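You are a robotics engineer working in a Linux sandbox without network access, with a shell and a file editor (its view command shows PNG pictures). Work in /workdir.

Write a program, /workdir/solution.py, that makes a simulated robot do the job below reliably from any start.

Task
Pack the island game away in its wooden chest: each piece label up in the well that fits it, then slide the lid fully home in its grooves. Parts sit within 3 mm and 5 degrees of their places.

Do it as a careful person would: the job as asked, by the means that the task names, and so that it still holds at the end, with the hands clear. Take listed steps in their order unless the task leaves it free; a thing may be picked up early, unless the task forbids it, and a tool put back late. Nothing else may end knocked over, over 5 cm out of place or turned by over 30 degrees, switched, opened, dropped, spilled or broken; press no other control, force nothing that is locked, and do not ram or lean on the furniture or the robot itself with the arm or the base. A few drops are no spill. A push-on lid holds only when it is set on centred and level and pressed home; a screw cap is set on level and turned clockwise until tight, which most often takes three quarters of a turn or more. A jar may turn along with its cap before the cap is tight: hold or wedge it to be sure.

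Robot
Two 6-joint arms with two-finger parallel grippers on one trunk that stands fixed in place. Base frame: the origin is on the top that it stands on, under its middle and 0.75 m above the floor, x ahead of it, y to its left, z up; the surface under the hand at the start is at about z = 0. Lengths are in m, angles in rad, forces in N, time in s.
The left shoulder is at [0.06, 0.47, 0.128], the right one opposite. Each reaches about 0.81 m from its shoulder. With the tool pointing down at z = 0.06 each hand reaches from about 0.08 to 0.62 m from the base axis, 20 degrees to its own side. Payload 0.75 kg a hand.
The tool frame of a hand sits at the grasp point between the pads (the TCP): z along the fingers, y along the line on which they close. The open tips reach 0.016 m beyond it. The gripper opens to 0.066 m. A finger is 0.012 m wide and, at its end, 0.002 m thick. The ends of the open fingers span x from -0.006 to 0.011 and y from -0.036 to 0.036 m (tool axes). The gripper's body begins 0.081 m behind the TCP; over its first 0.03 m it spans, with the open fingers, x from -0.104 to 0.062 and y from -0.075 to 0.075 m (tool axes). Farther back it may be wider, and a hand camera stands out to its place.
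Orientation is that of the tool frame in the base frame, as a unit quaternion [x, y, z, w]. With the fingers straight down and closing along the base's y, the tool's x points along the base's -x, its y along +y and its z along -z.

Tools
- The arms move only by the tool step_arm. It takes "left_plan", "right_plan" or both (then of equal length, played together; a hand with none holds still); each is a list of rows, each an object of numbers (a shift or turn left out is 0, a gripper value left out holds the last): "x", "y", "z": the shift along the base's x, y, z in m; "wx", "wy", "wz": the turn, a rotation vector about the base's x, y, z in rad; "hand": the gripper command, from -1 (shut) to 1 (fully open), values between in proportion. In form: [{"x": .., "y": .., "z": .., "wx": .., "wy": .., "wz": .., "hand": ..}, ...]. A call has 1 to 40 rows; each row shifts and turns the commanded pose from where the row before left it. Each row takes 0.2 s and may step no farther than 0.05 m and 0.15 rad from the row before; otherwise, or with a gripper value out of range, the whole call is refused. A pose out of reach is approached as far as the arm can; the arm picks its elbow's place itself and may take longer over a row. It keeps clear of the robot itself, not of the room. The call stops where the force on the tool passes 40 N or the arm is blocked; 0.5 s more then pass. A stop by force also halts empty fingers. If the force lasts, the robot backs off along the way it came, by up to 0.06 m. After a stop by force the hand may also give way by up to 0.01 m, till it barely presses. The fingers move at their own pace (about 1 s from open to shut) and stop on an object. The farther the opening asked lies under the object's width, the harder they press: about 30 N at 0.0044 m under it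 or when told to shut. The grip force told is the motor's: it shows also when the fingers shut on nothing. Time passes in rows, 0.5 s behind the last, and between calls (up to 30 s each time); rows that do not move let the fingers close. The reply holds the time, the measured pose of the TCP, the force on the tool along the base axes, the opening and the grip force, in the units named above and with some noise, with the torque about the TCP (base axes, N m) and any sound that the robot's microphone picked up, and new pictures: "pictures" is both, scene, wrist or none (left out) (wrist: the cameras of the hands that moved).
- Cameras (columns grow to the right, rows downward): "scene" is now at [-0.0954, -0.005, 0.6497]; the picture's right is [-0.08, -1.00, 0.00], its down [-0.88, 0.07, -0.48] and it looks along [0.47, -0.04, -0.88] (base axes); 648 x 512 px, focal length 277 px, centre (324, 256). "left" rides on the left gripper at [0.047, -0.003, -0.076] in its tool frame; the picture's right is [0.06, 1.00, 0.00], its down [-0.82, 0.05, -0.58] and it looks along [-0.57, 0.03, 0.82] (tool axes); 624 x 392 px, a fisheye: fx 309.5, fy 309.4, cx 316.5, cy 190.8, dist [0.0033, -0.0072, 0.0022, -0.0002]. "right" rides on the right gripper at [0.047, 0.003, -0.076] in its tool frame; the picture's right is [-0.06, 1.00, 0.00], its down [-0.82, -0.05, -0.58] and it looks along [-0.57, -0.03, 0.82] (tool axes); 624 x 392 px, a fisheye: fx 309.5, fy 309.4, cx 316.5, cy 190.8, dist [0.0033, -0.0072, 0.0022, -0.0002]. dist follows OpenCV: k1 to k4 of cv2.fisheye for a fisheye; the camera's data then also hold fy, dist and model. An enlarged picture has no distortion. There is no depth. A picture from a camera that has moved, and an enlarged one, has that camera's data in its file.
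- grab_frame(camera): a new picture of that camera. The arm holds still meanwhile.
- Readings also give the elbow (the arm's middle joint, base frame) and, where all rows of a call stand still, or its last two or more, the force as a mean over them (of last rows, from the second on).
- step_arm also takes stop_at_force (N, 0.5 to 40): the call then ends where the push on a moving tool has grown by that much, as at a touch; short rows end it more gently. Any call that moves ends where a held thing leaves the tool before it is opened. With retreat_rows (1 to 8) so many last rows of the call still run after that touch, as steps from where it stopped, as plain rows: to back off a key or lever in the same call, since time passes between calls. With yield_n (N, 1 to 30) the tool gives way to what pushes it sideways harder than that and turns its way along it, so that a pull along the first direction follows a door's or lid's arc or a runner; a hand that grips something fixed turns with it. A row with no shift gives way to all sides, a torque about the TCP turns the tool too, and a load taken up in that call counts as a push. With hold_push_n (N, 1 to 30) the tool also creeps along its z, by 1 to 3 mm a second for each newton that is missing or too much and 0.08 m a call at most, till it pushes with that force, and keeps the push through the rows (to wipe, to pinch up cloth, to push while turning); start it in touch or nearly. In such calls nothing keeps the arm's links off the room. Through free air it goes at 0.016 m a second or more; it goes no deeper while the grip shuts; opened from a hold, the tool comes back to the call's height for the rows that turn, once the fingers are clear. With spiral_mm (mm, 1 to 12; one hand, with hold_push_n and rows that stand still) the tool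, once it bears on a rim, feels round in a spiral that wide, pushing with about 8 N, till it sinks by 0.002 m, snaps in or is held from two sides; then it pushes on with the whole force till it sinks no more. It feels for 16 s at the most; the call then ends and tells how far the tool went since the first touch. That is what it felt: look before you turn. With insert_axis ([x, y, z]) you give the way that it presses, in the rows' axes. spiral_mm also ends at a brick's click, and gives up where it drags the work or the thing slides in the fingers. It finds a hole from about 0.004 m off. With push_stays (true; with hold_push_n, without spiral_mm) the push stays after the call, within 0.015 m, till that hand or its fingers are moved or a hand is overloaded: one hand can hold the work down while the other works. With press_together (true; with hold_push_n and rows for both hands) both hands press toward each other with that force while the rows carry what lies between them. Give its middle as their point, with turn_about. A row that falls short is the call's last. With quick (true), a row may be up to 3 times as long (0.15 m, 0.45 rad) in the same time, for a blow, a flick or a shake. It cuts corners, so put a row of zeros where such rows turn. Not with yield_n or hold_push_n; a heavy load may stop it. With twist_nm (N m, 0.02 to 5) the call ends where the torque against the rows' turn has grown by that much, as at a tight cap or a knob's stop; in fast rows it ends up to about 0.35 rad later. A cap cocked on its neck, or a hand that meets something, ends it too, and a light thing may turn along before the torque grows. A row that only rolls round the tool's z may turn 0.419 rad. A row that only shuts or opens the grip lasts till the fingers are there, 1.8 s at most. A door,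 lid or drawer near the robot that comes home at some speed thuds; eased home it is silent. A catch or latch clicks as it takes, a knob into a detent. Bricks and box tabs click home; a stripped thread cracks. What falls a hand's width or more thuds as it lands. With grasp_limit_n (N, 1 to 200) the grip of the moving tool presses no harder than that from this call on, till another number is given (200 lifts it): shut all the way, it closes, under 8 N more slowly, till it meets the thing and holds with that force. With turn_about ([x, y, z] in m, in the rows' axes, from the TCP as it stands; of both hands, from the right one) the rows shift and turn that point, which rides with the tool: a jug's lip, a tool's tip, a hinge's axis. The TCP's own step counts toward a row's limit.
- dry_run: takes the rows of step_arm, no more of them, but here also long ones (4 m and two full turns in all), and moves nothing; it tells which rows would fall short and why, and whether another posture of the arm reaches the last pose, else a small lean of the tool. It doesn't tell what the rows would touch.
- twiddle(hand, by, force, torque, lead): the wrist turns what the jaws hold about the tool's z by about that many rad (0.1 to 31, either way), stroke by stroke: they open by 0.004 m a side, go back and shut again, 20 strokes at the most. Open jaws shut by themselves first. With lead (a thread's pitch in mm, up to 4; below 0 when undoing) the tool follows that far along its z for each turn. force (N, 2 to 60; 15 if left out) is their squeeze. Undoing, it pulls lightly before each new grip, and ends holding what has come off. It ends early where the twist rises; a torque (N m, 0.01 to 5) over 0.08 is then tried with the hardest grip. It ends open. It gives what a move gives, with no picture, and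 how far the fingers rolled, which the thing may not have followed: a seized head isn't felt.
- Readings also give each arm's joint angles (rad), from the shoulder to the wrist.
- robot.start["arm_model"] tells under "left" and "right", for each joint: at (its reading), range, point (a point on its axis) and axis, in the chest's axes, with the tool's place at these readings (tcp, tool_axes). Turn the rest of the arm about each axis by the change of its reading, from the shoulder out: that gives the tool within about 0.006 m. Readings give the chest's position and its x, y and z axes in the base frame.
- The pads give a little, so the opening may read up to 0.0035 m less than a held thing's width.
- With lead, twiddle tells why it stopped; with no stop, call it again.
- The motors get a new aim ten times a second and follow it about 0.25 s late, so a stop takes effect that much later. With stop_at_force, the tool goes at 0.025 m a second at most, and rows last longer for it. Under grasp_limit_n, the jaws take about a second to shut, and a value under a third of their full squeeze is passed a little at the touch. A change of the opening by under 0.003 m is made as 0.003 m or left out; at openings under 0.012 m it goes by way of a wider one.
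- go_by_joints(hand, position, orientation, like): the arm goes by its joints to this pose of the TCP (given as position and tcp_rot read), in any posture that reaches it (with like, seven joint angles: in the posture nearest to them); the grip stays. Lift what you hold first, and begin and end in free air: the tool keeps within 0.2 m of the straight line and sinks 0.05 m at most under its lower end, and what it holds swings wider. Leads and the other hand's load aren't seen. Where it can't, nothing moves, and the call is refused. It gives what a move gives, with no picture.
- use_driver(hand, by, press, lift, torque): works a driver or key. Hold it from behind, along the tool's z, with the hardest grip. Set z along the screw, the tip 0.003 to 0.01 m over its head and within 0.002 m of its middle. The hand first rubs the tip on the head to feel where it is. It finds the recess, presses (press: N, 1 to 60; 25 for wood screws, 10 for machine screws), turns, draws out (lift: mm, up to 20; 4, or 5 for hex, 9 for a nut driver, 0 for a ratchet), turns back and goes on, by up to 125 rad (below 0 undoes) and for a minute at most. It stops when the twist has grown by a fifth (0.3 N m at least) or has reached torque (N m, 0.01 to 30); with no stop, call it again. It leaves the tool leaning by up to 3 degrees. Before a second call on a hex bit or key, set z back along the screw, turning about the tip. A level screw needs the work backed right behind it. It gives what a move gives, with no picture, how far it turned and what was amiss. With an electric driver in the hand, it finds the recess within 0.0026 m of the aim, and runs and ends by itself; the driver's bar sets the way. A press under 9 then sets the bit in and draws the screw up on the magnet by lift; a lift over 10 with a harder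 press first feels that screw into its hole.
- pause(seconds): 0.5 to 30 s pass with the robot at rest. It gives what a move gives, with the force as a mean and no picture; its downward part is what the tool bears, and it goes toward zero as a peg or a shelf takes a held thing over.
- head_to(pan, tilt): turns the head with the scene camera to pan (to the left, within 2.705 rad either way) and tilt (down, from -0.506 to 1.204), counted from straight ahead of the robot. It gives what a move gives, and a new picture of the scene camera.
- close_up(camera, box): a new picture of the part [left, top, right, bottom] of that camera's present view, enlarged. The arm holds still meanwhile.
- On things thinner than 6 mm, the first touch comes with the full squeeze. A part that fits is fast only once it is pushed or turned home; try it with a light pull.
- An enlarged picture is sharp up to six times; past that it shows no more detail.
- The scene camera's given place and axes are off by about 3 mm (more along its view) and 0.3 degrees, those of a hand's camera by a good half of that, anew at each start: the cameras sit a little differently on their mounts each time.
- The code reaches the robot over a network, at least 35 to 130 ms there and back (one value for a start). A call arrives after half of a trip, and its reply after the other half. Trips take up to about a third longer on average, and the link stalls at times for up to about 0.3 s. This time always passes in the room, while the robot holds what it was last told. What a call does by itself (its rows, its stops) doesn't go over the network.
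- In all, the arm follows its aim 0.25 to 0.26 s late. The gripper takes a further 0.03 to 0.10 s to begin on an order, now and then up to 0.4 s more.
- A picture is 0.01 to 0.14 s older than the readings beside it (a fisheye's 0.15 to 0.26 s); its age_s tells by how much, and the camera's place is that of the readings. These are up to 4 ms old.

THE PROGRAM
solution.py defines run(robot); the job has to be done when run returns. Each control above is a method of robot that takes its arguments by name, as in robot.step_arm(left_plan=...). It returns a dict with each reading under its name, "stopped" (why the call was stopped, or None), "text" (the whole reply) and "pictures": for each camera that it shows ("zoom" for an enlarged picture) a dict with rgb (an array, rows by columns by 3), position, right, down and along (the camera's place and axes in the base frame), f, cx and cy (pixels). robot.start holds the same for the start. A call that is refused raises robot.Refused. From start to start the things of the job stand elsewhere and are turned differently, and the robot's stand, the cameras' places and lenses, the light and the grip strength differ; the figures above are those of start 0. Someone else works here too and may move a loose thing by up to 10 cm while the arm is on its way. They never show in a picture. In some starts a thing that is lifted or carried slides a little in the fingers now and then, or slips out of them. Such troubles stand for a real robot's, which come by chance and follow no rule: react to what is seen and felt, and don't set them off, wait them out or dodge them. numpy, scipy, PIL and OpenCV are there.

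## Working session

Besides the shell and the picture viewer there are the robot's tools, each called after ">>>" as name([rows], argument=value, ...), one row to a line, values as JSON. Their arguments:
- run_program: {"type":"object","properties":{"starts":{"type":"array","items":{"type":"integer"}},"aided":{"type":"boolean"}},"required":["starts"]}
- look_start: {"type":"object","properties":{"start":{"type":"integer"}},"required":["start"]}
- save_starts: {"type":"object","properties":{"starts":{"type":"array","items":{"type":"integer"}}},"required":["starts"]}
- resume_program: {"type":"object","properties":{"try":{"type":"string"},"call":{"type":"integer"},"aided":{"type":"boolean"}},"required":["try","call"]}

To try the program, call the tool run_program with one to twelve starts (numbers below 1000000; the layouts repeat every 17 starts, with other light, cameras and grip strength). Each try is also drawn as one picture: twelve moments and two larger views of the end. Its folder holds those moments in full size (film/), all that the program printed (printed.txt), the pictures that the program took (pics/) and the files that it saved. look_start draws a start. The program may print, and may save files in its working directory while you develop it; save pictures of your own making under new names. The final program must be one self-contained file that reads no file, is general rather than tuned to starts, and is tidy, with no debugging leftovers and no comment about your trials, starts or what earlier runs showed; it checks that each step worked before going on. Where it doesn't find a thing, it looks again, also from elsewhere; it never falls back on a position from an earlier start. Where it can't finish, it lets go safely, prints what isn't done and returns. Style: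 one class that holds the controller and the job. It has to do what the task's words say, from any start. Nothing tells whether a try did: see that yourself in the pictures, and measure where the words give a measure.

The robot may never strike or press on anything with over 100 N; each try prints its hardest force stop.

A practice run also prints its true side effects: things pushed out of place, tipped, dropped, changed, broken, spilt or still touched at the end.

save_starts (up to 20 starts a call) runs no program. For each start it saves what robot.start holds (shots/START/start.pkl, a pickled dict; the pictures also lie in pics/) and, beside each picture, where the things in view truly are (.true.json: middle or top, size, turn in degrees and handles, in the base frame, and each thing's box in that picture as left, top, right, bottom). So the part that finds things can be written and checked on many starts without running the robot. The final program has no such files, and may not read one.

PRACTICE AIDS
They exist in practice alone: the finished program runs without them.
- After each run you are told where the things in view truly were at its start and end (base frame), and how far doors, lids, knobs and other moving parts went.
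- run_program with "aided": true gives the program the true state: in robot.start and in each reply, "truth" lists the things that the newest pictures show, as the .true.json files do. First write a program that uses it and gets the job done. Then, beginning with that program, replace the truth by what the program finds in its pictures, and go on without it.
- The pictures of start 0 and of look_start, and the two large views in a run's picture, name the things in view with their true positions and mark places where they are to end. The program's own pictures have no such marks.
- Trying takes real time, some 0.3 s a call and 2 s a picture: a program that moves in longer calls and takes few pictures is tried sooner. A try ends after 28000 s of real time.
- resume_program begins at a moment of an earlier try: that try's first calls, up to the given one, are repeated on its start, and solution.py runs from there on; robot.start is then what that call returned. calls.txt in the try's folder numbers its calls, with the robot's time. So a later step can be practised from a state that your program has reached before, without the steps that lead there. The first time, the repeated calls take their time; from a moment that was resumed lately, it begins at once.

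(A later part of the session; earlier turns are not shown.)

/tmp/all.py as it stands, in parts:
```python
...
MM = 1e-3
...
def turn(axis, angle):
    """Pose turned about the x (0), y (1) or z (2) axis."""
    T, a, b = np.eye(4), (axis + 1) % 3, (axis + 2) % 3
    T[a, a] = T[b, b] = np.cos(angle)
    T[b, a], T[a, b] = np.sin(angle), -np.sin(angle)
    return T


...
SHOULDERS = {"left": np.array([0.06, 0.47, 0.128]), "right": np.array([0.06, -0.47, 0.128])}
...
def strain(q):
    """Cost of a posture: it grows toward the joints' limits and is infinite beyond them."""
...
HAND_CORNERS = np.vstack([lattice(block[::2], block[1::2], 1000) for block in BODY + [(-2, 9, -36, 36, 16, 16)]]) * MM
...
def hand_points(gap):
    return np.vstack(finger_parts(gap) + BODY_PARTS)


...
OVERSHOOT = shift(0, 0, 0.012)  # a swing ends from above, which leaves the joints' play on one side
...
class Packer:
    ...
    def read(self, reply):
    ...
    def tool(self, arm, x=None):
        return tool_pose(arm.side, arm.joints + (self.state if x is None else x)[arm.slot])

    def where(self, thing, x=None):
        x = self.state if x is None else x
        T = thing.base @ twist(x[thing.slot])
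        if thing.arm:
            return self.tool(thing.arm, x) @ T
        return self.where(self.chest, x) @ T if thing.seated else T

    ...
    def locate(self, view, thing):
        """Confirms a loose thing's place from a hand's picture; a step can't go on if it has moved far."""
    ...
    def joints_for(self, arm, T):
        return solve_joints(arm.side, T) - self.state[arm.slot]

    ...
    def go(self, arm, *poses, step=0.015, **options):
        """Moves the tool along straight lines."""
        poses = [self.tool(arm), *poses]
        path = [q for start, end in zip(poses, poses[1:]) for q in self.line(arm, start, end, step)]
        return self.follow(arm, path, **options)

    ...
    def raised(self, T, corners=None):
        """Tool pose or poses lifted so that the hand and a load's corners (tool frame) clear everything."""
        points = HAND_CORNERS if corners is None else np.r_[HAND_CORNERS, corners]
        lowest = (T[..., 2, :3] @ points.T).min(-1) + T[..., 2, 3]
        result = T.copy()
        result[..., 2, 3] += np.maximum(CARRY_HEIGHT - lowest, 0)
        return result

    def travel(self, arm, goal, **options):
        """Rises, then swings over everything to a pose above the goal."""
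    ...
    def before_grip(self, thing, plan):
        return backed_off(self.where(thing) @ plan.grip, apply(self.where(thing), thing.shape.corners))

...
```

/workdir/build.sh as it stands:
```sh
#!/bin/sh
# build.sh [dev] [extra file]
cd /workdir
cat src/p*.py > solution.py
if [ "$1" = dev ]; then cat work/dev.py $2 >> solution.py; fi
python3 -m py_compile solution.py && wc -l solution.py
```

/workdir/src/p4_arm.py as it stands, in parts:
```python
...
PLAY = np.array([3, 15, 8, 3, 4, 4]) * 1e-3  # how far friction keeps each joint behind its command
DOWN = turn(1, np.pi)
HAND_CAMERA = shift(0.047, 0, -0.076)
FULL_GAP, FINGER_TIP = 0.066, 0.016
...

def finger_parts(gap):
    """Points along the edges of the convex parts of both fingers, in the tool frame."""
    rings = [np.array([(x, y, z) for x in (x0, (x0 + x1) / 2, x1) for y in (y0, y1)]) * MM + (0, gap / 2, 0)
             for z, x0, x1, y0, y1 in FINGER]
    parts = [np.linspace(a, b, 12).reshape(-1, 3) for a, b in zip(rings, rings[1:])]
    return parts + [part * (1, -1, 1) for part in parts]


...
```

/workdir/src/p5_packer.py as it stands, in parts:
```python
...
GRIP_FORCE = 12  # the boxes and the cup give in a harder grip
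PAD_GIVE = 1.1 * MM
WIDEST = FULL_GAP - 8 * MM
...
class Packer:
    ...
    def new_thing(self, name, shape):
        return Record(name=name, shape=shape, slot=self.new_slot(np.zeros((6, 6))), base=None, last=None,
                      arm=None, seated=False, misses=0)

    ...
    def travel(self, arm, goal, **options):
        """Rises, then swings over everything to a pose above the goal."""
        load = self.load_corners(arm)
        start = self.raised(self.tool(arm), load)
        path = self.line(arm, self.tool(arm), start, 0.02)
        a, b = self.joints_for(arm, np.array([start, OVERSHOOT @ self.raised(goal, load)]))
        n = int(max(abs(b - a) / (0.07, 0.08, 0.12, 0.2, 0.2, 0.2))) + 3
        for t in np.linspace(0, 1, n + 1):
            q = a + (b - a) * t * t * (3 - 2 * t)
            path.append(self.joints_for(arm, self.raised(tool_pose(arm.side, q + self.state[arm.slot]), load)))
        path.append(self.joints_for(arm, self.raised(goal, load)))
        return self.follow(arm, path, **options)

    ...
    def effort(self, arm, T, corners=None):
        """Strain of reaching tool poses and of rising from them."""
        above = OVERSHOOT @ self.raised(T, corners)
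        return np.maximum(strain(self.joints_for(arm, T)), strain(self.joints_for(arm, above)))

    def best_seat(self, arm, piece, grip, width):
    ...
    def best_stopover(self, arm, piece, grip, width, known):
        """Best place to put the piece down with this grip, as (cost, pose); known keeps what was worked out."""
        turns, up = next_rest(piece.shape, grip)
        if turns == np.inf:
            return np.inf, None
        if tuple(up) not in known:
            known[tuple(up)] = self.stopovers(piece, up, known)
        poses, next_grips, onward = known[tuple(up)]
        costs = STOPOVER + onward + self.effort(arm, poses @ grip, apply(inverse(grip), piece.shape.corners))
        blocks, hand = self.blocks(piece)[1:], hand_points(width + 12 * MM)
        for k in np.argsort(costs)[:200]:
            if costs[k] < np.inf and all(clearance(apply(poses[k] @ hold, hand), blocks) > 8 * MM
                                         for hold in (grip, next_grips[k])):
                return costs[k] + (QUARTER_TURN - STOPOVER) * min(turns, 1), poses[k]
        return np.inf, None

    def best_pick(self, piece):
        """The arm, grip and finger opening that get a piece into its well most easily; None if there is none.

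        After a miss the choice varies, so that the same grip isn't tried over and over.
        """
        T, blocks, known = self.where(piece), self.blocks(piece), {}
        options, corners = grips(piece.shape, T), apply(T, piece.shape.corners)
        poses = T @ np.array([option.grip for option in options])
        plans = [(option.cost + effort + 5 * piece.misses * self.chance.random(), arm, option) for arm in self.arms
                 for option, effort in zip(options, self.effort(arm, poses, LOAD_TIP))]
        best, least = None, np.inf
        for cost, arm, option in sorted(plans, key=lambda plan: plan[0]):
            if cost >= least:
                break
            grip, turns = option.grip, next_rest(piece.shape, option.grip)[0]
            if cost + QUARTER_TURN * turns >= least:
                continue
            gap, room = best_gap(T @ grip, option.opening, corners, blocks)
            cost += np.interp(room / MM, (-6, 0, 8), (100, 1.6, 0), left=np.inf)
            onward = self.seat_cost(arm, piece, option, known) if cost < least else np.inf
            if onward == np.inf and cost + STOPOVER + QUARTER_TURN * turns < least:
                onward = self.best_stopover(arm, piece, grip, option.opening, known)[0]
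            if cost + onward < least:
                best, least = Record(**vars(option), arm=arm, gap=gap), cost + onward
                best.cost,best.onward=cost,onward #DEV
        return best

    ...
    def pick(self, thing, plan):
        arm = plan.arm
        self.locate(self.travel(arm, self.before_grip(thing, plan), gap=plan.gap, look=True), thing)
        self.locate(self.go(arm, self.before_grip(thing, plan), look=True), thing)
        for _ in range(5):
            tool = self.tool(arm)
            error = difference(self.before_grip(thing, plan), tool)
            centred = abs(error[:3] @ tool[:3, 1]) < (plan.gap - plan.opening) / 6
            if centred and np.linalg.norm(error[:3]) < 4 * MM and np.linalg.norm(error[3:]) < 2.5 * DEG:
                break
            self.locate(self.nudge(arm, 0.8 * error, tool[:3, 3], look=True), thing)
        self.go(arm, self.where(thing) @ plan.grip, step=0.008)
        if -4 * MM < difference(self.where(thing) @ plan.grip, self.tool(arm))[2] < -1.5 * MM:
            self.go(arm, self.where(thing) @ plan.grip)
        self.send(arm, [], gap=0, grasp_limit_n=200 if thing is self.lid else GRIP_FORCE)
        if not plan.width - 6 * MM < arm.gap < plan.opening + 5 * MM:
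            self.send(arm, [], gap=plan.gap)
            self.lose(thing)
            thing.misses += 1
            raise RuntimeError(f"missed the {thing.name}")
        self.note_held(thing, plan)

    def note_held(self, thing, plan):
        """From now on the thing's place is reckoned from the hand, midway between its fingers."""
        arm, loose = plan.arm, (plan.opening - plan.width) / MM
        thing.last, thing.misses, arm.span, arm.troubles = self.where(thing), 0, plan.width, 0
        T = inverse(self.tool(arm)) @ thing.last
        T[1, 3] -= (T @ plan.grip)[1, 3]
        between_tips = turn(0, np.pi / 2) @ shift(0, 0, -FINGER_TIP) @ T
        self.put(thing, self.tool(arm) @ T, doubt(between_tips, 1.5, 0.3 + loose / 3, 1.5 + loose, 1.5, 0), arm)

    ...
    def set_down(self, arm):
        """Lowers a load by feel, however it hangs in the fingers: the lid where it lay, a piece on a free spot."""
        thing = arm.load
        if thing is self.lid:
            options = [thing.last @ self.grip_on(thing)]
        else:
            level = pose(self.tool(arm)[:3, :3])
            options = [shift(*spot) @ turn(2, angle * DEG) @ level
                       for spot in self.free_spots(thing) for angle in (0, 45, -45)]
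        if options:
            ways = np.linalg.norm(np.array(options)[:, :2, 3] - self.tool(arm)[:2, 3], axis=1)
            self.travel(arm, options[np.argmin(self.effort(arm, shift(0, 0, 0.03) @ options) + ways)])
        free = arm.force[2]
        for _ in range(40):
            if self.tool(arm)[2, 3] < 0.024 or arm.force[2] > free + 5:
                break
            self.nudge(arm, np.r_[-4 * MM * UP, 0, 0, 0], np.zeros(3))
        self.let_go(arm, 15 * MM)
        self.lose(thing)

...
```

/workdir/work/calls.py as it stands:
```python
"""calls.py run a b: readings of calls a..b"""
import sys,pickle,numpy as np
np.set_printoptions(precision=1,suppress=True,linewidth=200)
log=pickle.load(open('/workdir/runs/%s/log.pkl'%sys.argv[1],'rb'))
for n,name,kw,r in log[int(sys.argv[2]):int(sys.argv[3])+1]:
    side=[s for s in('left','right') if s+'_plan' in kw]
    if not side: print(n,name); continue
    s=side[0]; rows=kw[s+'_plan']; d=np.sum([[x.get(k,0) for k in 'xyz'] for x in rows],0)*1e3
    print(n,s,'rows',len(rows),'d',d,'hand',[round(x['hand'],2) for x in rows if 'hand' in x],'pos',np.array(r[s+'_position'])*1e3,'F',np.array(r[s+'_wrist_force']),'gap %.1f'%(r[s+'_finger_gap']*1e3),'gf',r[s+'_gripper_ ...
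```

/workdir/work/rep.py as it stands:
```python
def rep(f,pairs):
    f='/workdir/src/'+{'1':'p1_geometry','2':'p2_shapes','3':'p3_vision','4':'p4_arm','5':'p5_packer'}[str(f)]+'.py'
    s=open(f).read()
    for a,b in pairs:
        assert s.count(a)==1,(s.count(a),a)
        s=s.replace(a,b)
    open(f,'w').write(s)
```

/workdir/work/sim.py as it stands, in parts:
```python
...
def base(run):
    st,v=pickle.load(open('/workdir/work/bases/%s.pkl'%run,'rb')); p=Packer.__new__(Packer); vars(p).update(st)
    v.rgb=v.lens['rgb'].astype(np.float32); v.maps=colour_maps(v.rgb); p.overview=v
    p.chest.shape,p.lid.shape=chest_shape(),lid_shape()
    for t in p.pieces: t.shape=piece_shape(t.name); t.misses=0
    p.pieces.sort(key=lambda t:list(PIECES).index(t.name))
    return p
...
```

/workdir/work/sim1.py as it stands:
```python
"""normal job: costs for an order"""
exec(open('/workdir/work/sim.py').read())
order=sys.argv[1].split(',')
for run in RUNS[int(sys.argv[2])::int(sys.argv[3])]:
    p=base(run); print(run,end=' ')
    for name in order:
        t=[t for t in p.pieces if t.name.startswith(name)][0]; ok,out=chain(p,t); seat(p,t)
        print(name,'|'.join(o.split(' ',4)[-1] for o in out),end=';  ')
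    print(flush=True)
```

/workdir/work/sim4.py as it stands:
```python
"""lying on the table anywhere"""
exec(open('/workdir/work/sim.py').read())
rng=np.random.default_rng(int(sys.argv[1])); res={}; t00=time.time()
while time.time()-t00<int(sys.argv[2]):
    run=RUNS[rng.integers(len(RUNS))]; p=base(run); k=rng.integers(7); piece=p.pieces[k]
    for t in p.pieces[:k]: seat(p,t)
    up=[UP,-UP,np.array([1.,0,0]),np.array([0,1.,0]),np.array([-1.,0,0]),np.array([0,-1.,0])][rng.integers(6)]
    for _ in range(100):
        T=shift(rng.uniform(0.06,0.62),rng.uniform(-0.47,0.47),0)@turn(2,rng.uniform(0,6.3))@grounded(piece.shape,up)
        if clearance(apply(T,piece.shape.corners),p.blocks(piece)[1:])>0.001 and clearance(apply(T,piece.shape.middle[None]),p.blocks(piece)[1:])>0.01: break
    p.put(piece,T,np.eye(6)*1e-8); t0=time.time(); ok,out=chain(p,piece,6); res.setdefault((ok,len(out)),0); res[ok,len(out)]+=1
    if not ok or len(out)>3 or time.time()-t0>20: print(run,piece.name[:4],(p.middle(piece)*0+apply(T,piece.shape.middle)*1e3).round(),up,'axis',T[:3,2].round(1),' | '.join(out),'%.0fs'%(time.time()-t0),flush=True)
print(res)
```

```bash
cd /workdir && cat > /tmp/e1.py <<'EOF'
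exec(open('/workdir/work/rep.py').read())
rep(4,[('''def finger_parts(gap):''','''def swing(a, b):
    """Joint angles that ease from one posture to another; none if the two are the same."""
    n = int(max(abs(b - a) / (0.07, 0.08, 0.12, 0.2, 0.2, 0.2))) + 3
    return [a + (b - a) * t * t * (3 - 2 * t) for t in np.linspace(0, 1, n + 1) if any(a != b)]


def finger_parts(gap):'''),
('''DOWN = turn(1, np.pi)
''','''PAST_MAST = 1.35  # an arm swung in no farther than this clears the camera's mast at any reach
DOWN = turn(1, np.pi)
''')])
rep(5,[('''        """Rises, then swings over everything to a pose above the goal."""''',
'''        """Rises, then swings over everything and round the mast to a pose above the goal."""'''),
('''        a, b = self.joints_for(arm, np.array([start, OVERSHOOT @ self.raised(goal, load)]))
        n = int(max(abs(b - a) / (0.07, 0.08, 0.12, 0.2, 0.2, 0.2))) + 3
        for t in np.linspace(0, 1, n + 1):
            q = a + (b - a) * t * t * (3 - 2 * t)
''','''        ends = self.joints_for(arm, np.array([start, OVERSHOOT @ self.raised(goal, load)]))
        clear = np.c_[np.clip(ends[:, 0], -PAST_MAST, PAST_MAST), ends[:, 1:]]
        for q in swing(ends[0], clear[0]) + swing(*clear) + swing(clear[1], ends[1]):
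'''),
('''        """Strain of reaching tool poses and of rising from them."""
        above = OVERSHOOT @ self.raised(T, corners)
        return np.maximum(strain(self.joints_for(arm, T)), strain(self.joints_for(arm, above)))
''','''        """Strain of reaching tool poses and of rising from them; it grows where the hand nears the arm's base."""
        above = OVERSHOOT @ self.raised(T, corners)
        outline = T[..., :2, :3] @ HAND_CORNERS.T + T[..., :2, 3:] - SHOULDERS[arm.side][:2, None]
        crowding = 150 * np.maximum(0.125 - np.linalg.norm(outline, axis=-2).min(-1), 0)
        return np.maximum(strain(self.joints_for(arm, T)), strain(self.joints_for(arm, above))) + crowding
'''),
('''        blocks, hand = self.blocks(piece)[1:], hand_points(width + 12 * MM)
''','''        costs += 3 * arm.troubles * self.chance.random(len(costs))
        blocks, hand = self.blocks(piece)[1:], hand_points(width + 12 * MM)
'''),
('''        After a miss the choice varies, so that the same grip isn't tried over and over.''',
'''        After repeated failures the choice varies, so that the same grip isn't tried over and over.'''),
('''        poses = T @ np.array([option.grip for option in options])
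        plans = [(option.cost + effort + 5 * piece.misses * self.chance.random(), arm, option) for arm in self.arms
''','''        poses, spread = T @ np.array([option.grip for option in options]), 5 * max(piece.tries - 1, 0)
        plans = [(option.cost + effort + spread * self.chance.random(), arm, option) for arm in self.arms
'''),
('''(-6, 0, 8), (100, 1.6, 0), left=np.inf)''','''(-3, 0, 8), (50, 1.6, 0), left=np.inf)'''),
('''arm=None, seated=False, misses=0)''','''arm=None, seated=False, tries=0)'''),
('''        arm = plan.arm
        self.locate(self.travel(arm, self.before_grip(thing, plan), gap=plan.gap, look=True), thing)
        self.locate(self.go(arm, self.before_grip(thing, plan), look=True), thing)
        for _ in range(5):
''','''        arm = plan.arm
        thing.tries += 1
        self.locate(self.travel(arm, self.before_grip(thing, plan), gap=plan.gap, look=True), thing)
        free = arm.force
        self.locate(self.go(arm, self.before_grip(thing, plan), look=True, stop_at_force=TOUCH_LIMIT), thing)
        for _ in range(5):
            if np.linalg.norm(arm.force - free) > TOUCH_LIMIT:
                raise RuntimeError(f"the hand meets something on its way to the {thing.name}")
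'''),
('''        self.go(arm, self.where(thing) @ plan.grip, step=0.008)
''','''        self.go(arm, self.where(thing) @ plan.grip, step=0.008, stop_at_force=TOUCH_LIMIT)
'''),
('''            thing.misses += 1
''',''),
('''thing.last, thing.misses,''','''thing.last, thing.tries,'''),
('''PAD_GIVE = ''','''TOUCH_LIMIT = 16  # a push on the empty hand, in N, at which it gives up its approach
PAD_GIVE = '''),
('''            ways = np.linalg.norm(np.array(options)[:, :2, 3] - self.tool(arm)[:2, 3], axis=1)
''','''            ways = np.linalg.norm(np.array(options)[:, :2, 3] - self.tool(arm)[:2, 3], axis=1)
            ways += 0.1 * arm.troubles * self.chance.random(len(ways))
'''),
])
s=open('/workdir/work/sim.py').read().replace('t.misses=0','t.tries=0').replace("    p.pieces.sort","    p.chance=np.random.default_rng(0)\n    for a in p.arms: a.troubles=0\n    p.pieces.sort"); open('/workdir/work/sim.py','w').write(s)
EOF
python3 /tmp/e1.py && ./build.sh dev && grep -n misses src/*.py work/sim*.py work/dev.py; export OMP_NUM_THREADS=1 && (timeout 500 python3 work/sim4.py 3 300 > /tmp/s4a.txt 2>&1 & (timeout 500 python3 work/sim1.py ship,sand,tide,map,pawn,coin,dice 0 1 | tail -30 > /tmp/s4b.txt 2>&1); wait; cat /tmp/s4a.txt /tmp/s4b.txt | cut -c1-260)
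```

```text
1673 solution.py
{(True, 3): 70, (True, 2): 86, (True, 1): 25}
017_start102 ship 0.4+1.9 seat6;  sand 0.3+0.0 seat0;  tide 0.3+0.1 seat0;  map 2.4+7.0 ->(100,-206)|0.6+1.5 seat2;  pawn 0.5+1.0 seat2;  coin 0.3+0.0 seat0;  dice 0.5+5.6 ->(174,-12)|0.5+0.1 seat0;  
017_start103 ship 0.5+1.9 seat6;  sand 0.2+0.0 seat0;  tide 0.3+0.1 seat0;  map 0.4+1.2 seat0;  pawn 0.9+0.8 seat2;  coin 0.4+0.0 seat0;  dice 0.5+5.6 ->(149,-12)|0.5+0.1 seat0;  
017_start104 ship 2.7+7.4 ->(149,-36)|0.4+1.9 seat6;  sand 0.2+0.0 seat0;  tide 0.7+0.1 seat0;  map 0.5+1.6 seat0;  pawn 4.3+0.8 seat2;  coin 0.3+0.0 seat0;  dice 0.6+5.6 ->(174,12)|0.5+0.1 seat0;  
017_start106 ship 0.4+1.9 seat6;  sand 0.2+0.0 seat0;  tide 2.1+0.1 seat0;  map 1.0+2.0 seat6;  pawn 0.5+0.5 seat0;  coin 0.3+0.0 seat0;  dice 0.5+5.6 ->(149,-12)|0.5+0.1 seat0;  
017_start107 ship 0.4+1.9 seat6;  sand 0.2+0.0 seat0;  tide 0.3+0.1 seat0;  map 0.4+1.1 seat0;  pawn 0.4+0.3 seat0;  coin 0.3+0.0 seat0;  dice 1.7+5.6 ->(471,-158)|0.5+0.1 seat0;  
017_start109 ship 1.0+7.3 ->(471,230)|0.4+1.9 seat6;  sand 0.2+0.0 seat0;  tide 0.9+0.1 seat0;  map 0.5+1.5 seat0;  pawn 0.5+0.8 seat0;  coin 0.3+0.0 seat0;  dice 0.5+5.5 ->(174,36)|0.5+0.1 seat0;  
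017_start110 ship 0.4+1.9 seat6;  sand 0.2+0.0 seat0;  tide 0.3+0.2 seat0;  map 0.6+1.6 seat0;  pawn 0.9+1.5 seat6;  coin 0.4+0.0 seat0;  dice 0.9+5.6 ->(100,-109)|0.6+0.0 seat0;  
017_start112 ship 0.4+1.9 seat6;  sand 0.3+0.0 seat0;  tide 0.2+0.1 seat0;  map 0.6+1.4 seat2;  pawn 1.5+5.5 ->(100,-158)|0.4+0.1 seat0;  coin 0.3+0.0 seat0;  dice 3.2+5.6 ->(100,-230)|0.5+0.1 seat0;  
017_start113 ship 1.1+7.3 ->(248,158)|0.4+1.9 seat6;  sand 0.2+0.0 seat0;  tide 0.3+0.1 seat0;  map 0.5+1.2 seat0;  pawn 0.5+1.0 seat2;  coin 0.3+0.0 seat0;  dice 0.6+5.6 ->(149,85)|0.6+0.0 seat0;  
018_start1 ship 0.4+1.9 seat6;  sand 0.2+0.0 seat0;  tide 0.3+0.1 seat0;  map 0.4+1.2 seat0;  pawn 0.9+0.8 seat2;  coin 0.4+0.0 seat0;  dice 0.5+5.6 ->(149,-12)|0.5+0.1 seat0;  
018_start126 ship 1.0+7.3 ->(471,230)|0.4+1.9 seat6;  sand 0.2+0.0 seat0;  tide 1.0+0.1 seat0;  map 0.6+1.4 seat2;  pawn 0.5+0.9 seat0;  coin 0.3+0.0 seat0;  dice 0.5+5.5 ->(174,36)|0.5+0.1 seat0;  
018_start128 ship 0.4+2.2 seat6;  sand 0.2+0.0 seat0;  tide 0.8+0.2 seat0;  map 0.5+1.1 seat0;  pawn 0.4+5.4 ->(174,12)|0.4+0.0 seat0;  coin 0.3+0.0 seat0;  dice 0.5+0.0 seat0;  
018_start2 ship 2.5+7.4 ->(125,-36)|0.4+1.9 seat6;  sand 0.2+0.0 seat0;  tide 1.6+0.1 seat0;  map 0.5+1.4 seat0;  pawn 5.2+0.8 seat2;  coin 0.3+0.0 seat0;  dice 0.5+5.6 ->(174,-12)|0.5+0.1 seat0;  
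018_start4 ship 0.4+1.9 seat6;  sand 0.2+0.0 seat0;  tide 1.9+0.1 seat0;  map 1.0+2.0 seat6;  pawn 0.5+0.6 seat0;  coin 0.3+0.0 seat0;  dice 0.5+5.6 ->(149,-12)|0.5+0.1 seat0;  
018_start5 ship 0.4+1.9 seat6;  sand 0.2+0.0 seat0;  tide 0.4+0.1 seat0;  map 0.4+1.1 seat0;  pawn 0.4+0.7 seat0;  coin 0.3+0.0 seat0;  dice 1.5+5.6 ->(471,-85)|0.6+0.0 seat0;  
```

```bash
cd /workdir && cp -r src /tmp/src_022 && (echo "MODE=False"; cat work/sab1.py) > /tmp/sab.py; ./build.sh dev /tmp/sab.py
```

```text
1705 solution.py
```

>>> run_program(starts=[2,4,0,14,9,11], aided=true)

```text
start 2: the program ran to its end; ended at 1573 s after 536 calls; force stops 0; side effects: none; picture: runs/023_start2/film.png
truly, at the start (base frame, m): wooden game chest middle [0.323, -0.03, 0.032], turned -93.0 degrees; map tile box middle [0.313, 0.325, 0.025], turned 38.0 degrees; dice cup middle [0.559, 0.29, 0.022], turned -162.0 degrees; sand timer middle [0.258, -0.439, 0.027], turned 84.0 degrees; ship box middle [0.577, 0.027, 0.018], turned -19.0 degrees; tide card box middle [0.238, 0.436, 0.022], turned 122.0 degrees; pawn box middle [0.128, 0.32, 0.017], turned -87.0 degrees; coin tin middle [0.283, -0.241, 0.021], turned -41.0 degrees; sliding lid middle [0.404, -0.344, 0.017], turned -87.0 degrees; parts tray middle [0.34, 0.245, 0.006], turned -90.0 degrees; parts tray middle [0.356, -0.347, 0.006], turned -87.0 degrees
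truly, at the end (base frame, m): wooden game chest middle [0.338, -0.014, 0.032], turned -97.0 degrees; map tile box middle [0.38, 0.031, 0.026], turned 83.0 degrees; dice cup middle [0.365, -0.088, 0.028], turned -102.0 degrees; sand timer middle [0.374, -0.038, 0.028], turned 120.0 degrees; ship box middle [0.315, 0.062, 0.024], turned 83.0 degrees; tide card box middle [0.31, 0.016, 0.028], turned -97.0 degrees; pawn box middle [0.3, -0.031, 0.023], turned 173.0 degrees; coin tin middle [0.294, -0.083, 0.022], turned -34.0 degrees; sliding lid middle [0.337, -0.015, 0.065], turned -97.0 degrees; orange walking shorts middle [0.397, -0.712, 0.028], its own corners (two of the hem, then the upper outer ends) [[0.434, -0.735, 0.001], [0.426, -0.641, 0.001], [0.44, -0.628, 0.044], [0.463, -0.754, 0.011]], the middle of its top edge [0.406, -0.629, 0.051], 22% lying open; folded shorts middle [0.122, -0.751, 0.024], turned -89.0 degrees; folded shorts middle [0.104, -0.766, 0.008], turned -91.0 degrees; parts tray middle [0.356, -0.347, 0.006], turned -87.0 degrees; parts tray middle [0.34, 0.245, 0.006], turned -90.0 degrees
The game is packed and the lid is home.
calls 536 real 1727 s seated 7

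start 4: the program ran to its end; ended at 1103 s after 376 calls; force stops 0; side effects: none; picture: runs/023_start4/film.png
truly, at the start (base frame, m): wooden game chest middle [0.309, -0.036, 0.032], turned -94.0 degrees; map tile box middle [0.465, 0.014, 0.02], turned 107.0 degrees; dice cup middle [0.534, 0.331, 0.022], turned 2.0 degrees; sand timer middle [0.228, -0.317, 0.027], turned 91.0 degrees; ship box middle [0.354, 0.175, 0.023], turned -30.0 degrees; tide card box middle [0.224, 0.414, 0.022], turned -103.0 degrees; pawn box middle [0.42, 0.285, 0.022], turned -123.0 degrees; coin tin middle [0.266, -0.432, 0.021], turned 49.0 degrees; sliding lid middle [0.392, -0.347, 0.017], turned -92.0 degrees; parts tray middle [0.34, 0.245, 0.006], turned -90.0 degrees; parts tray middle [0.344, -0.345, 0.006], turned -92.0 degrees
truly, at the end (base frame, m): wooden game chest middle [0.312, -0.033, 0.032], turned -95.0 degrees; map tile box middle [0.354, 0.014, 0.026], turned 86.0 degrees; dice cup middle [0.342, -0.107, 0.028], turned -102.0 degrees; sand timer middle [0.349, -0.056, 0.028], turned 65.0 degrees; ship box middle [0.285, 0.041, 0.024], turned -95.0 degrees; tide card box middle [0.283, -0.005, 0.028], turned -95.0 degrees; pawn box middle [0.276, -0.051, 0.023], turned -95.0 degrees; coin tin middle [0.273, -0.104, 0.022], turned 4.0 degrees; sliding lid middle [0.312, -0.034, 0.065], turned -95.0 degrees; orange walking shorts middle [0.397, -0.712, 0.028], its own corners (two of the hem, then the upper outer ends) [[0.434, -0.735, 0.001], [0.426, -0.641, 0.001], [0.44, -0.628, 0.044], [0.463, -0.754, 0.011]], the middle of its top edge [0.406, -0.629, 0.051], 22% lying open; folded shorts middle [0.122, -0.751, 0.024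], turned -89.0 degrees; folded shorts middle [0.104, -0.766, 0.008], turned -91.0 degrees; parts tray middle [0.344, -0.345, 0.006], turned -92.0 degrees; parts tray middle [0.34, 0.245, 0.006], turned -90.0 degrees
The game is packed and the lid is home.
calls 376 real 1182 s seated 7

start 0: the program ran to its end; ended at 1242 s after 402 calls; force stops 0; side effects: none; picture: runs/023_start0/film.png
truly, at the start (base frame, m): wooden game chest middle [0.325, -0.043, 0.032], turned -91.0 degrees; map tile box middle [0.572, 0.059, 0.02], turned -177.0 degrees; dice cup middle [0.159, 0.19, 0.022], turned 34.0 degrees; sand timer middle [0.007, -0.151, 0.022], turned -1.0 degrees; ship box middle [0.343, 0.315, 0.023], turned 171.0 degrees; tide card box middle [0.552, 0.335, 0.022], turned -167.0 degrees; pawn box middle [0.254, 0.191, 0.022], turned -111.0 degrees; coin tin middle [0.252, -0.354, 0.021], turned 16.0 degrees; sliding lid middle [0.413, -0.346, 0.017], turned -70.0 degrees; parts tray middle [0.34, 0.245, 0.006], turned -90.0 degrees; parts tray middle [0.368, -0.363, 0.006], turned -70.0 degrees
truly, at the end (base frame, m): wooden game chest middle [0.327, -0.039, 0.032], turned -91.0 degrees; map tile box middle [0.364, 0.011, 0.026], turned 89.0 degrees; dice cup middle [0.361, -0.111, 0.028], turned 85.0 degrees; sand timer middle [0.364, -0.059, 0.028], turned -149.0 degrees; ship box middle [0.295, 0.033, 0.024], turned -93.0 degrees; tide card box middle [0.296, -0.012, 0.028], turned 89.0 degrees; pawn box middle [0.293, -0.059, 0.023], turned -91.0 degrees; coin tin middle [0.291, -0.112, 0.022], turned 116.0 degrees; sliding lid middle [0.326, -0.041, 0.065], turned -91.0 degrees; orange walking shorts middle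 [0.397, -0.712, 0.028], its own corners (two of the hem, then the upper outer ends) [[0.434, -0.735, 0.001], [0.426, -0.641, 0.001], [0.44, -0.628, 0.044], [0.463, -0.754, 0.011]], the middle of its top edge [0.406, -0.629, 0.051], 22% lying open; folded shorts middle [0.122, -0.751, 0.024], turned -89.0 degrees; folded shorts middle [0.104, -0.765, 0.008], turned -91.0 degrees; parts tray middle [0.368, -0.363, 0.006], turned -70.0 degrees; parts tray middle [0.34, 0.245, 0.006], turned -90.0 degrees
The game is packed and the lid is home.
calls 402 real 1333 s seated 7

start 14: the program ran to its end; ended at 1372 s after 435 calls; force stops 0; side effects: none; picture: runs/023_start14/film.png
truly, at the start (base frame, m): wooden game chest middle [0.281, -0.033, 0.032], turned -85.0 degrees; map tile box middle [0.402, 0.341, 0.025], turned -141.0 degrees; dice cup middle [0.458, 0.161, 0.027], turned 12.0 degrees; sand timer middle [0.066, -0.112, 0.022], turned 84.0 degrees; ship box middle [0.552, 0.095, 0.018], turned 151.0 degrees; tide card box middle [0.547, 0.287, 0.022], turned 177.0 degrees; pawn box middle [0.311, 0.309, 0.022], turned 65.0 degrees; coin tin middle [0.253, -0.276, 0.021], turned -101.0 degrees; sliding lid middle [0.41, -0.357, 0.017], turned -104.0 degrees; parts tray middle [0.333, 0.257, 0.006], turned -86.0 degrees; parts tray middle [0.363, -0.345, 0.006], turned -104.0 degrees
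truly, at the end (base frame, m): wooden game chest middle [0.28, -0.031, 0.032], turned -86.0 degrees; map tile box middle [0.312, 0.021, 0.026], turned 94.0 degrees; dice cup middle [0.32, -0.098, 0.028], turned 97.0 degrees; sand timer middle [0.319, -0.048, 0.028], turned 85.0 degrees; ship box middle [0.242, 0.038, 0.024], turned -86.0 degrees; tide card box middle [0.246, -0.008, 0.028], turned 94.0 degrees; pawn box middle [0.247, -0.054, 0.023], turned -85.0 degrees; coin tin middle [0.25, -0.107, 0.022], turned 113.0 degrees; sliding lid middle [0.28, -0.033, 0.065], turned -86.0 degrees; orange walking shorts middle [0.397, -0.712, 0.028], its own corners (two of the hem, then the upper outer ends) [[0.434, -0.735, 0.001], [0.426, -0.641, 0.001], [0.44, -0.628, 0.044], [0.463, -0.754, 0.011]], the middle of its top edge [0.406, -0.629, 0.051], 22% lying open; folded shorts middle [0.122, -0.751, 0.024], turned -89.0 degrees; folded shorts middle [0.104, -0.766, 0.008], turned -91.0 degrees; parts tray middle [0.363, -0.345, 0.006], turned -104.0 degrees; parts tray middle [0.333, 0.257, 0.006], turned -86.0 degrees
The game is packed and the lid is home.
calls 435 real 1454 s seated 7

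start 9: the program ran to its end; ended at 1295 s after 443 calls; force stops 0; side effects: none; picture: runs/023_start9/film.png
truly, at the start (base frame, m): wooden game chest middle [0.355, 0.044, 0.032], turned 93.0 degrees; map tile box middle [0.169, -0.067, 0.02], turned -175.0 degrees; dice cup middle [0.131, 0.087, 0.022], turned 60.0 degrees; sand timer middle [0.506, 0.266, 0.022], turned 53.0 degrees; ship box middle [0.357, -0.208, 0.023], turned 119.0 degrees; tide card box middle [0.185, -0.221, 0.027], turned -121.0 degrees; pawn box middle [0.309, -0.331, 0.022], turned 120.0 degrees; coin tin middle [0.401, 0.43, 0.021], turned 21.0 degrees; sliding lid middle [0.256, 0.349, 0.017], turned 87.0 degrees; parts tray middle [0.288, -0.274, 0.006], turned 84.0 degrees; parts tray middle [0.304, 0.346, 0.006], turned 87.0 degrees
truly, at the end (base frame, m): wooden game chest middle [0.356, 0.038, 0.032], turned 93.0 degrees; sliding lid middle [0.356, 0.04, 0.065], turned 93.0 degrees; orange walking shorts middle [0.253, 0.712, 0.028], its own corners (two of the hem, then the upper outer ends) [[0.215, 0.735, 0.001], [0.224, 0.641, 0.001], [0.21, 0.628, 0.044], [0.187, 0.754, 0.011]], the middle of its top edge [0.244, 0.629, 0.051], 22% lying open; parts tray middle [0.304, 0.347, 0.006], turned 87.0 degrees; folded shorts middle [0.527, 0.751, 0.024], turned 91.0 degrees; folded shorts middle [0.546, 0.766, 0.008], turned 89.0 degrees; parts tray middle [0.288, -0.274, 0.006], turned 84.0 degrees
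The game is packed and the lid is home.
calls 443 real 1391 s seated 7

start 11: the program ran to its end; ended at 1328 s after 433 calls; force stops 0; side effects: none; picture: runs/023_start11/film.png
truly, at the start (base frame, m): wooden game chest middle [0.307, -0.045, 0.032], turned -85.0 degrees; map tile box middle [0.544, 0.364, 0.02], turned 89.0 degrees; dice cup middle [0.563, 0.272, 0.022], turned 143.0 degrees; sand timer middle [0.257, -0.52, 0.022], turned 13.0 degrees; ship box middle [0.561, 0.101, 0.018], turned 69.0 degrees; tide card box middle [0.139, 0.215, 0.022], turned -73.0 degrees; pawn box middle [0.44, 0.263, 0.022], turned -3.0 degrees; coin tin middle [0.12, -0.089, 0.016], turned 44.0 degrees; sliding lid middle [0.388, -0.325, 0.017], turned -90.0 degrees; parts tray middle [0.34, 0.245, 0.006], turned -90.0 degrees; parts tray middle [0.34, -0.325, 0.006], turned -90.0 degrees
truly, at the end (base frame, m): wooden game chest middle [0.312, -0.042, 0.032], turned -85.0 degrees; map tile box middle [0.343, 0.01, 0.026], turned -85.0 degrees; dice cup middle [0.353, -0.108, 0.028], turned 42.0 degrees; sand timer middle [0.351, -0.058, 0.028], turned -171.0 degrees; ship box middle [0.272, 0.026, 0.024], turned -85.0 degrees; tide card box middle [0.278, -0.019, 0.028], turned -85.0 degrees; pawn box middle [0.279, -0.065, 0.023], turned -85.0 degrees; coin tin middle [0.284, -0.118, 0.022], turned -139.0 degrees; sliding lid middle [0.311, -0.043, 0.065], turned -85.0 degrees; orange walking shorts middle [0.397, -0.712, 0.028], its own corners (two of the hem, then the upper outer ends) [[0.434, -0.735, 0.001], [0.426, -0.641, 0.001], [0.44, -0.628, 0.044], [0.463, -0.754, 0.011]], the middle of its top edge [0.406, -0.629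, 0.051], 22% lying open; folded shorts middle [0.122, -0.751, 0.024], turned -89.0 degrees; folded shorts middle [0.104, -0.765, 0.008], turned -91.0 degrees; parts tray middle [0.34, -0.325, 0.006], turned -90.0 degrees; parts tray middle [0.34, 0.245, 0.006], turned -90.0 degrees
The game is packed and the lid is home.
calls 433 real 1406 s seated 7
```

```bash
cd /workdir && python3 work/judge.py 023 | grep -v SABOTAGE | cut -c1-170; cat work/lid1.py
```

```text
== 023_start0 sand 7/5N tide 12/3N map 16/7N pawn 10/6N coin 16/2N dice 13/8N thread 15 depth -221.7
   [INSERT ship] >> stopped in row 8 (left hand): the held thing left the tool; 
   [PICK tide] >> the tide card box is not where it was
   [PICK tide] >> stopped in row 5 (left hand): the force on the tool changed by as much as was asked; 
   [PICK tide] >> stopped in row 4 (left hand): the force on the tool changed by as much as was asked; 
== 023_start11 ship 10/3N sand 13/4N tide 13/4N map 13/3N pawn 10/2N coin 10/2N dice 16/7N thread 15 depth -221.4
   [PICK ship] >> stopped in row 5 (left hand): the held thing left the tool; 
   [PICK pawn] >> the pawn box is not where it was
   [PUT DOWN pawn] >> stopped in row 31 (left hand): the held thing left the tool; 
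== 023_start14 ship 9/2N sand 13/2N tide 13/2N map 10/1N pawn 10/2N coin 13/2N dice 13/11N thread 15 depth -221.7
   [PUT DOWN tide] >> the tide card box is not seen in the hand
   [PICK map] >> stopped in row 36 (left hand): the held thing left the tool; 
   [PICK coin] >> stopped in row 5 (right hand): the held thing left the tool; 
== 023_start2 ship 7/2N sand 10/7N tide 12/3N map 72/8N pawn 13/4N coin 12/2N dice 10/11N thread 15 depth -222.3
   [PUT DOWN tide] >> stopped in row 6 (right hand): the held thing left the tool; 
   [INSERT map] >> the map tile box doesn't go into its well
   [INSERT map] >> stopped in row 5 (left hand): the held thing left the tool; 
   [PUT DOWN dice] >> the dice cup is not where it was
== 023_start4 ship 7/2N sand 15/2N tide 10/3N map 13/4N pawn 13/2N coin 12/2N dice 12/6N thread 18 depth -222.
== 023_start9 ship 12/2N sand 13/2N tide 10/12N map 13/1N pawn 16/3N coin 10/2N dice 18/12N thread 18 depth -222.1
def run(robot):
    r=_Rec(robot); t0=time.time(); p=Dev(r)
    try:
        p.survey(p.things)
        for k in range(3):
            try:
                lost=[t for t in (p.chest,p.lid) if t.base is None]
                if lost: p.survey(lost)
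                p.close_lid(); break
            except RuntimeError as e:
                print(e)
                if p.lid.arm: break
        if not p.lid.arm:
            for a in p.arms: p.park(a)
            v=p.zoom(apply(p.where(p.chest), lattice((-0.14, -0.11, 0), (0.14, 0.11, 0.07), 1)))
            p.sight(v,p.chest); p.sight(v,p.lid)
            print('final',untwist(inverse(p.where(p.chest) @ MOUTH) @ p.where(p.lid) @ NOSE) * np.r_[[1e3] * 3, [1 / DEG] * 3])
    except Exception: traceback.print_exc(file=__import__('sys').stdout)
    finally:
        print('calls',r.n,'real %.0f s'%(time.time()-t0)); pickle.dump(r.log,open('log.pkl','wb'))/workdir/work/judge.py:14: SyntaxWarning: invalid escape sequence '\('
  if (l.startswith('>>') and not re.search('STOPPED|calls|is packed',l)) or re.search('IDENTIFY|DISLODGE|PUT DOWN|SET DOWN',l) and len(sys.argv)>3: out.append('   [%s] %s'%(last,re.sub('the commanded pose.*|\(the readings.*|, approached.*','',l.strip())[:130]))
```

```bash
cd /workdir && sed -i "s/re.sub('the commanded/re.sub(r'the commanded/" work/judge.py; awk '/INSERT map/{f=1} f{print} /doesn.t go into/{exit}' runs/023_start2/dev.txt | grep -v "chest  OK" | cut -c1-170 | awk 'NR<26 || NR%6==0' | head -42; echo; grep -n -B9 -A3 "changed by as much" runs/023_start0/dev.txt | grep -v STOPPED | cut -c1-190 | head -30
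```

```text
#200 t673 INSERT map tile box release 0 q [-1.   0.8  1.  -0.   1.3  0.6]
#201 t680   see left map tile box held OK sup 0.92 con 0.53 n136 surp 1 inn [-0.2 -0.4  0.8] [ 0.1 -0.2  0.4] vs truth [1.6 4.9 0.4] tilt 2
#202 t683   see left map tile box held OK sup 0.86 con 0.55 n126 surp 48 inn [-0.4  0.8 -0.2] [ 1.6 -0.1  0.2] vs truth [-2.2  1.9  0.4] tilt 3
#202 t683   misfit off 6.05 h 12.5 tilt 2.4 xy 1.20 -4.84 yaw -0.74 F [ 3.6 -6.3  3.6]
#203 t684   misfit off 3.63 h 8.1 tilt 1.7 xy 1.52 -2.93 yaw -0.31 F [ 4.1 -7.3  2.6]
#204 t685   misfit off 1.61 h 6.5 tilt 0.7 xy 0.51 -1.36 yaw -0.30 F [ 2.2 -4.2  5.3]
#205 t686   see left map tile box held OK sup 0.92 con 0.57 n119 surp 1155 inn [0.7 4.6 1.1] [ 9.7 -0.9 -0.4] vs truth [-2.1  1.8  0.3] tilt 10
#205 t686   misfit off 12.12 h 7.3 tilt 10.2 xy -0.61 -5.68 yaw 0.08 F [ 0.5 -1.2  1.1]
#206 t687   misfit off 3.87 h 6.7 tilt 4.2 xy -0.93 -1.43 yaw 0.37 F [ 3.  -3.8  5. ]
#207 t688   misfit off 1.40 h 6.3 tilt 1.3 xy -1.26 0.46 yaw 0.12 F [ 3.3 -4.4  5.9]
#208 t689   see left map tile box held OK sup 0.89 con 0.58 n117 surp 1288 inn [-0.1  5.2  1. ] [ 9.7 -0.2  0. ] vs truth [-1.7  1.7 -0.1] tilt 10
#208 t689   misfit off 11.14 h 7.1 tilt 10.1 xy -1.11 -4.60 yaw 0.20 F [ 2.8 -3.   8.1]
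#209 t691   misfit off 2.89 h 6.3 tilt 3.9 xy -0.03 -0.94 yaw 0.38 F [ 4.  -4.9  5.1]
#210 t692   misfit off 0.56 h 6.0 tilt 1.6 xy 0.06 0.46 yaw -0.11 F [ 4.3 -4.8  7.4]
#211 t692   see left map tile box held OK sup 0.89 con 0.58 n106 surp 972 inn [0.4 4.6 1.1] [ 9.   0.2 -0.1] vs truth [-1.5  1.3 -0.2] tilt 10
#211 t692   misfit off 10.52 h 7.1 tilt 10.2 xy 0.22 -4.06 yaw 0.16 F [ 5.3 -5.4  6.2]
#212 t694   misfit off 3.64 h 6.9 tilt 4.3 xy 1.27 -0.33 yaw 0.59 F [ 2.9 -5.1  5.6]
#213 t695   misfit off 2.69 h 6.7 tilt 1.6 xy 1.53 1.80 yaw 0.43 F [ 2.3 -3.3  7.1]
#214 t696   see left map tile box held OK sup 0.88 con 0.58 n99 surp 596 inn [0.6 3.3 0.7] [ 7.4 -1.9  0.7] vs truth [-2.3  1.1  0.1] tilt 9
#214 t696   misfit off 7.27 h 7.3 tilt 9.0 xy 0.77 -1.50 yaw -0.20 F [ 2.2 -4.2  5.5]
#215 t697   misfit off 4.51 h 10.1 tilt 3.5 xy 1.95 1.99 yaw 0.52 F [ 1.3 -4.2  6.5]
#216 t698   misfit off 4.68 h 11.8 tilt 0.9 xy 1.88 4.00 yaw 0.51 F [-0.2 -6.4  7.5]
#217 t699   see left map tile box held OK sup 0.67 con 0.31 n31 surp 557 inn [ 1.3  3.2 -0.1] [ 7.  -2.3  0. ] vs truth [-1.5  0.   0.3] tilt 8
#217 t699   misfit off 8.02 h 11.1 tilt 8.0 xy 2.86 0.08 yaw 0.79 F [-0.7 -7.   5.7]
#218 t700   misfit off 3.85 h 14.4 tilt 2.9 xy 2.16 1.20 yaw 0.70 F [-0.2 -7.2  7.8]
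#222 t704   misfit off 3.40 h 20.6 tilt 0.7 xy -2.85 1.17 yaw -0.63 F [-2.5 -1.2  6.2]
#226 t708   misfit off 4.68 h 15.3 tilt 0.8 xy 4.05 -1.16 yaw 0.93 F [ 0.1 -5.4  1.3]
#231 t713   misfit off 4.17 h 17.5 tilt 0.2 xy -3.23 -1.84 yaw -0.88 F [-2.  -0.1  1.4]
#235 t717   misfit off 2.14 h 17.2 tilt 0.3 xy 2.04 -0.37 yaw 0.14 F [-3.   2.8 -0.4]
#240 t722   misfit off 1.92 h 15.2 tilt 1.1 xy 0.58 1.71 yaw 0.22 F [ 2.6 -5.2  6.6]
#244 t726   misfit off 1.35 h 18.0 tilt 1.1 xy 0.37 -0.94 yaw -0.67 F [-3.6  2.3  0.1]
#249 t731   misfit off 3.14 h 16.2 tilt 0.2 xy -0.54 2.96 yaw 0.26 F [ 0.5 -1.9  5.5]
#253 t735   misfit off 1.82 h 15.1 tilt 0.3 xy -0.50 -1.32 yaw 0.81 F [-0.1 -5.5  4.4]
#258 t740   misfit off 1.47 h 15.2 tilt 0.3 xy -0.68 -1.08 yaw -0.37 F [ 3.8 -6.3  3.3]
>> the map tile box doesn't go into its well

135-#130 t498   see left tide card box  OK sup 0.91 con 0.68 n62 surp 0 inn [-0.3  0.   0. ] [-0.2  0.5 -0.2] vs truth [9.5 5.2 2.1] tilt 89
136-#130 t498   see head tide card box  OK sup 0.75 con 0.67 n62 surp 0 inn [ 0.2 -0.3 -1.2] [-0.6  0.3  0. ] vs truth [9.5 4.9 1.1] tilt 89
137-#130 t498 IDENTIFY tide card box 4 True vs truth [9.5 4.9 1.1] tilt 89 est tilt 89
138-#130 t498 PICK tide card box left lean -39 roll 0 w 62/62/66 cost 11.4 onward 5.4 q [-0.3  0.6  1.6 -0.5  1.6 -0.5]
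139-#131 t514   see left tide card box  OK sup 0.88 con 0.69 n62 surp 0 inn [ 0.3 -0.3  1.1] [-0.1 -0.2 -0. ] vs truth [9.5 4.9 1.2] tilt 89
140-#132 t517   see left tide card box  OK sup 0.89 con 0.68 n51 surp 1 inn [ 0.3 -0.  -0.2] [ 0.1 -0.1 -0.1] vs truth [9.5 4.9 1.1] tilt 89
141-#133 t519   see left tide card box  OK sup 0.91 con 0.66 n48 surp 5 inn [ 0.3 -0.1 -0.1] [ 0.  -0.1 -0.2] vs truth [9.6 4.9 1. ] tilt 89
142-#134 t520   see left tide card box  OK sup 0.84 con 0.68 n62 surp 0 inn [-0.  0.  0.] [ 0.   0.1 -0.1] vs truth [9.5 4.9 1. ] tilt 89
143-#135 t521   see left tide card box  OK sup 0.85 con 0.68 n62 surp 1 inn [-0.1 -0.1  0.1] [ 0.   0.1 -0.1] vs truth [9.6 5.  1. ] tilt 89
145:>> stopped in row 5 (left hand): the force on the tool changed by as much as was asked; the commanded pose now lies on the row's line, as far along as the tool got
146-#138 t526 PICK tide card box left lean 48 roll 0 w 62/62/66 cost 14.3 onward 5.5 q [-0.3  0.7  1.5 -0.5  1.7  2.6]
147-#139 t534   see left tide card box  OK sup 0.72 con 0.50 n13 surp 0 inn [ 2.7  0.7 -1. ] [ 0.1 -0.1  0.4] vs truth [9.6 4.9 1. ] tilt 89
148-#140 t538   see left tide card box  OK sup 0.87 con 0.67 n108 surp 3 inn [-0.7 -0.5  0.4] [-0.1  0.3 -0.2] vs truth [9.6 4.9 0.9] tilt 89
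149-#141 t539   see left tide card box  OK sup 0.80 con 0.67 n108 surp 2 inn [-0.4 -0.3 -0. ] [-0.  0.  0.] vs truth [9.6 4.9 0.9] tilt 89
150-#142 t540   see left tide card box  OK sup 0.81 con 0.66 n108 surp 1 inn [-0.3 -0.1 -0. ] [-0.   0.1  0. ] vs truth [9.6 4.9 0.9] tilt 89
151-#143 t542   see left tide card box  OK sup 0.83 con 0.67 n108 surp 0 inn [-0.1 -0.1 -0.1] [-0.   0.1 -0. ] vs truth [9.6 4.9 0.9] tilt 89
152-#144 t543   see left tide card box  OK sup 0.81 con 0.66 n108 surp 4 inn [ 0.4 -0.1 -0. ] [ 0.  0. -0.] vs truth [9.6 4.9 0.9] tilt 89
154:>> stopped in row 4 (left hand): the force on the tool changed by as much as was asked; the commanded pose now lies on the row's line, as far along as the tool got
155-#147 t548 PICK tide card box left lean -39 roll 0 w 62/62/66 cost 15.6 onward 5.8 q [-0.3  0.6  1.6 -0.5  1.6 -0.5]
156-#148 t556   see left tide card box  OK sup 0.88 con 0.67 n62 surp 1 inn [-1.8  0.  -0.1] [ 0.4 -0.6 -0. ] vs truth [9.6 4.9 0.9] tilt 89
157-#149 t560   see left tide card box  OK sup 0.90 con 0.68 n62 surp 0 inn [0.4 0.5 1. ] [-0.4  0.2  0.1] vs truth [9.6 4.9 0.9] tilt 89
```

```bash
cd /workdir && grep -n "INSERT_TOP" src/p2_shapes.py | head -2; python3 work/calls.py 023_start2 199 204 | cut -c1-150; awk '/#199 /{f=1} f{print} /#203 /{exit}' runs/023_start2/dev.txt | cut -c1-170;  python3 work/mont.py /tmp/m.png 3 0.8 runs/023_start2/v201.jpg runs/023_start2/v202.jpg runs/023_start2/v205.jpg runs/023_start2/v217.jpg runs/023_start2/v226.jpg runs/023_start2/v244.jpg
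```

```text
113:WELL_FLOOR, INSERT_TOP, SILL_TOP, WALL_TOP = 6, 20, 52.6, 64
150:    edges = [e[(abs(e[:, :2]) > (106 * MM, 76 * MM)).any(1) | (e[:, 2] > INSERT_TOP * MM)] for e in edges]
199 left rows 4 d [  2.3   1.2 -20.1] hand [] pos [285.9 302.2  46. ] F [ 0.3 -0.6  1.9] gap 59.5 gf 0.1 
200 left rows 1 d [0. 0. 0.] hand [-1.0] pos [286.2 303.4  45.2] F [ 0.6 -0.9  7.2] gap 43.7 gf 9.6 
201 left rows 30 d [  71.2 -299.    88.9] hand [] pos [359.8   4.5 115.7] F [ 3.5 -5.2 -0.4] gap 43.5 gf 9.9 
202 left rows 9 d [  1.8  10.9 -64.1] hand [] pos [359.7  15.8  57.5] F [ 3.6 -6.3  3.6] gap 43.7 gf 10.5 
203 left rows 1 d [ 0.9 -1.5  1.1] hand [] pos [359.6  14.5  53.3] F [ 4.1 -7.3  2.6] gap 43.9 gf 10.3 
204 left rows 1 d [ 0.9 -1.7 -2.9] hand [] pos [360.2  13.6  51.8] F [ 2.2 -4.2  5.3] gap 43.7 gf 9.7 
```

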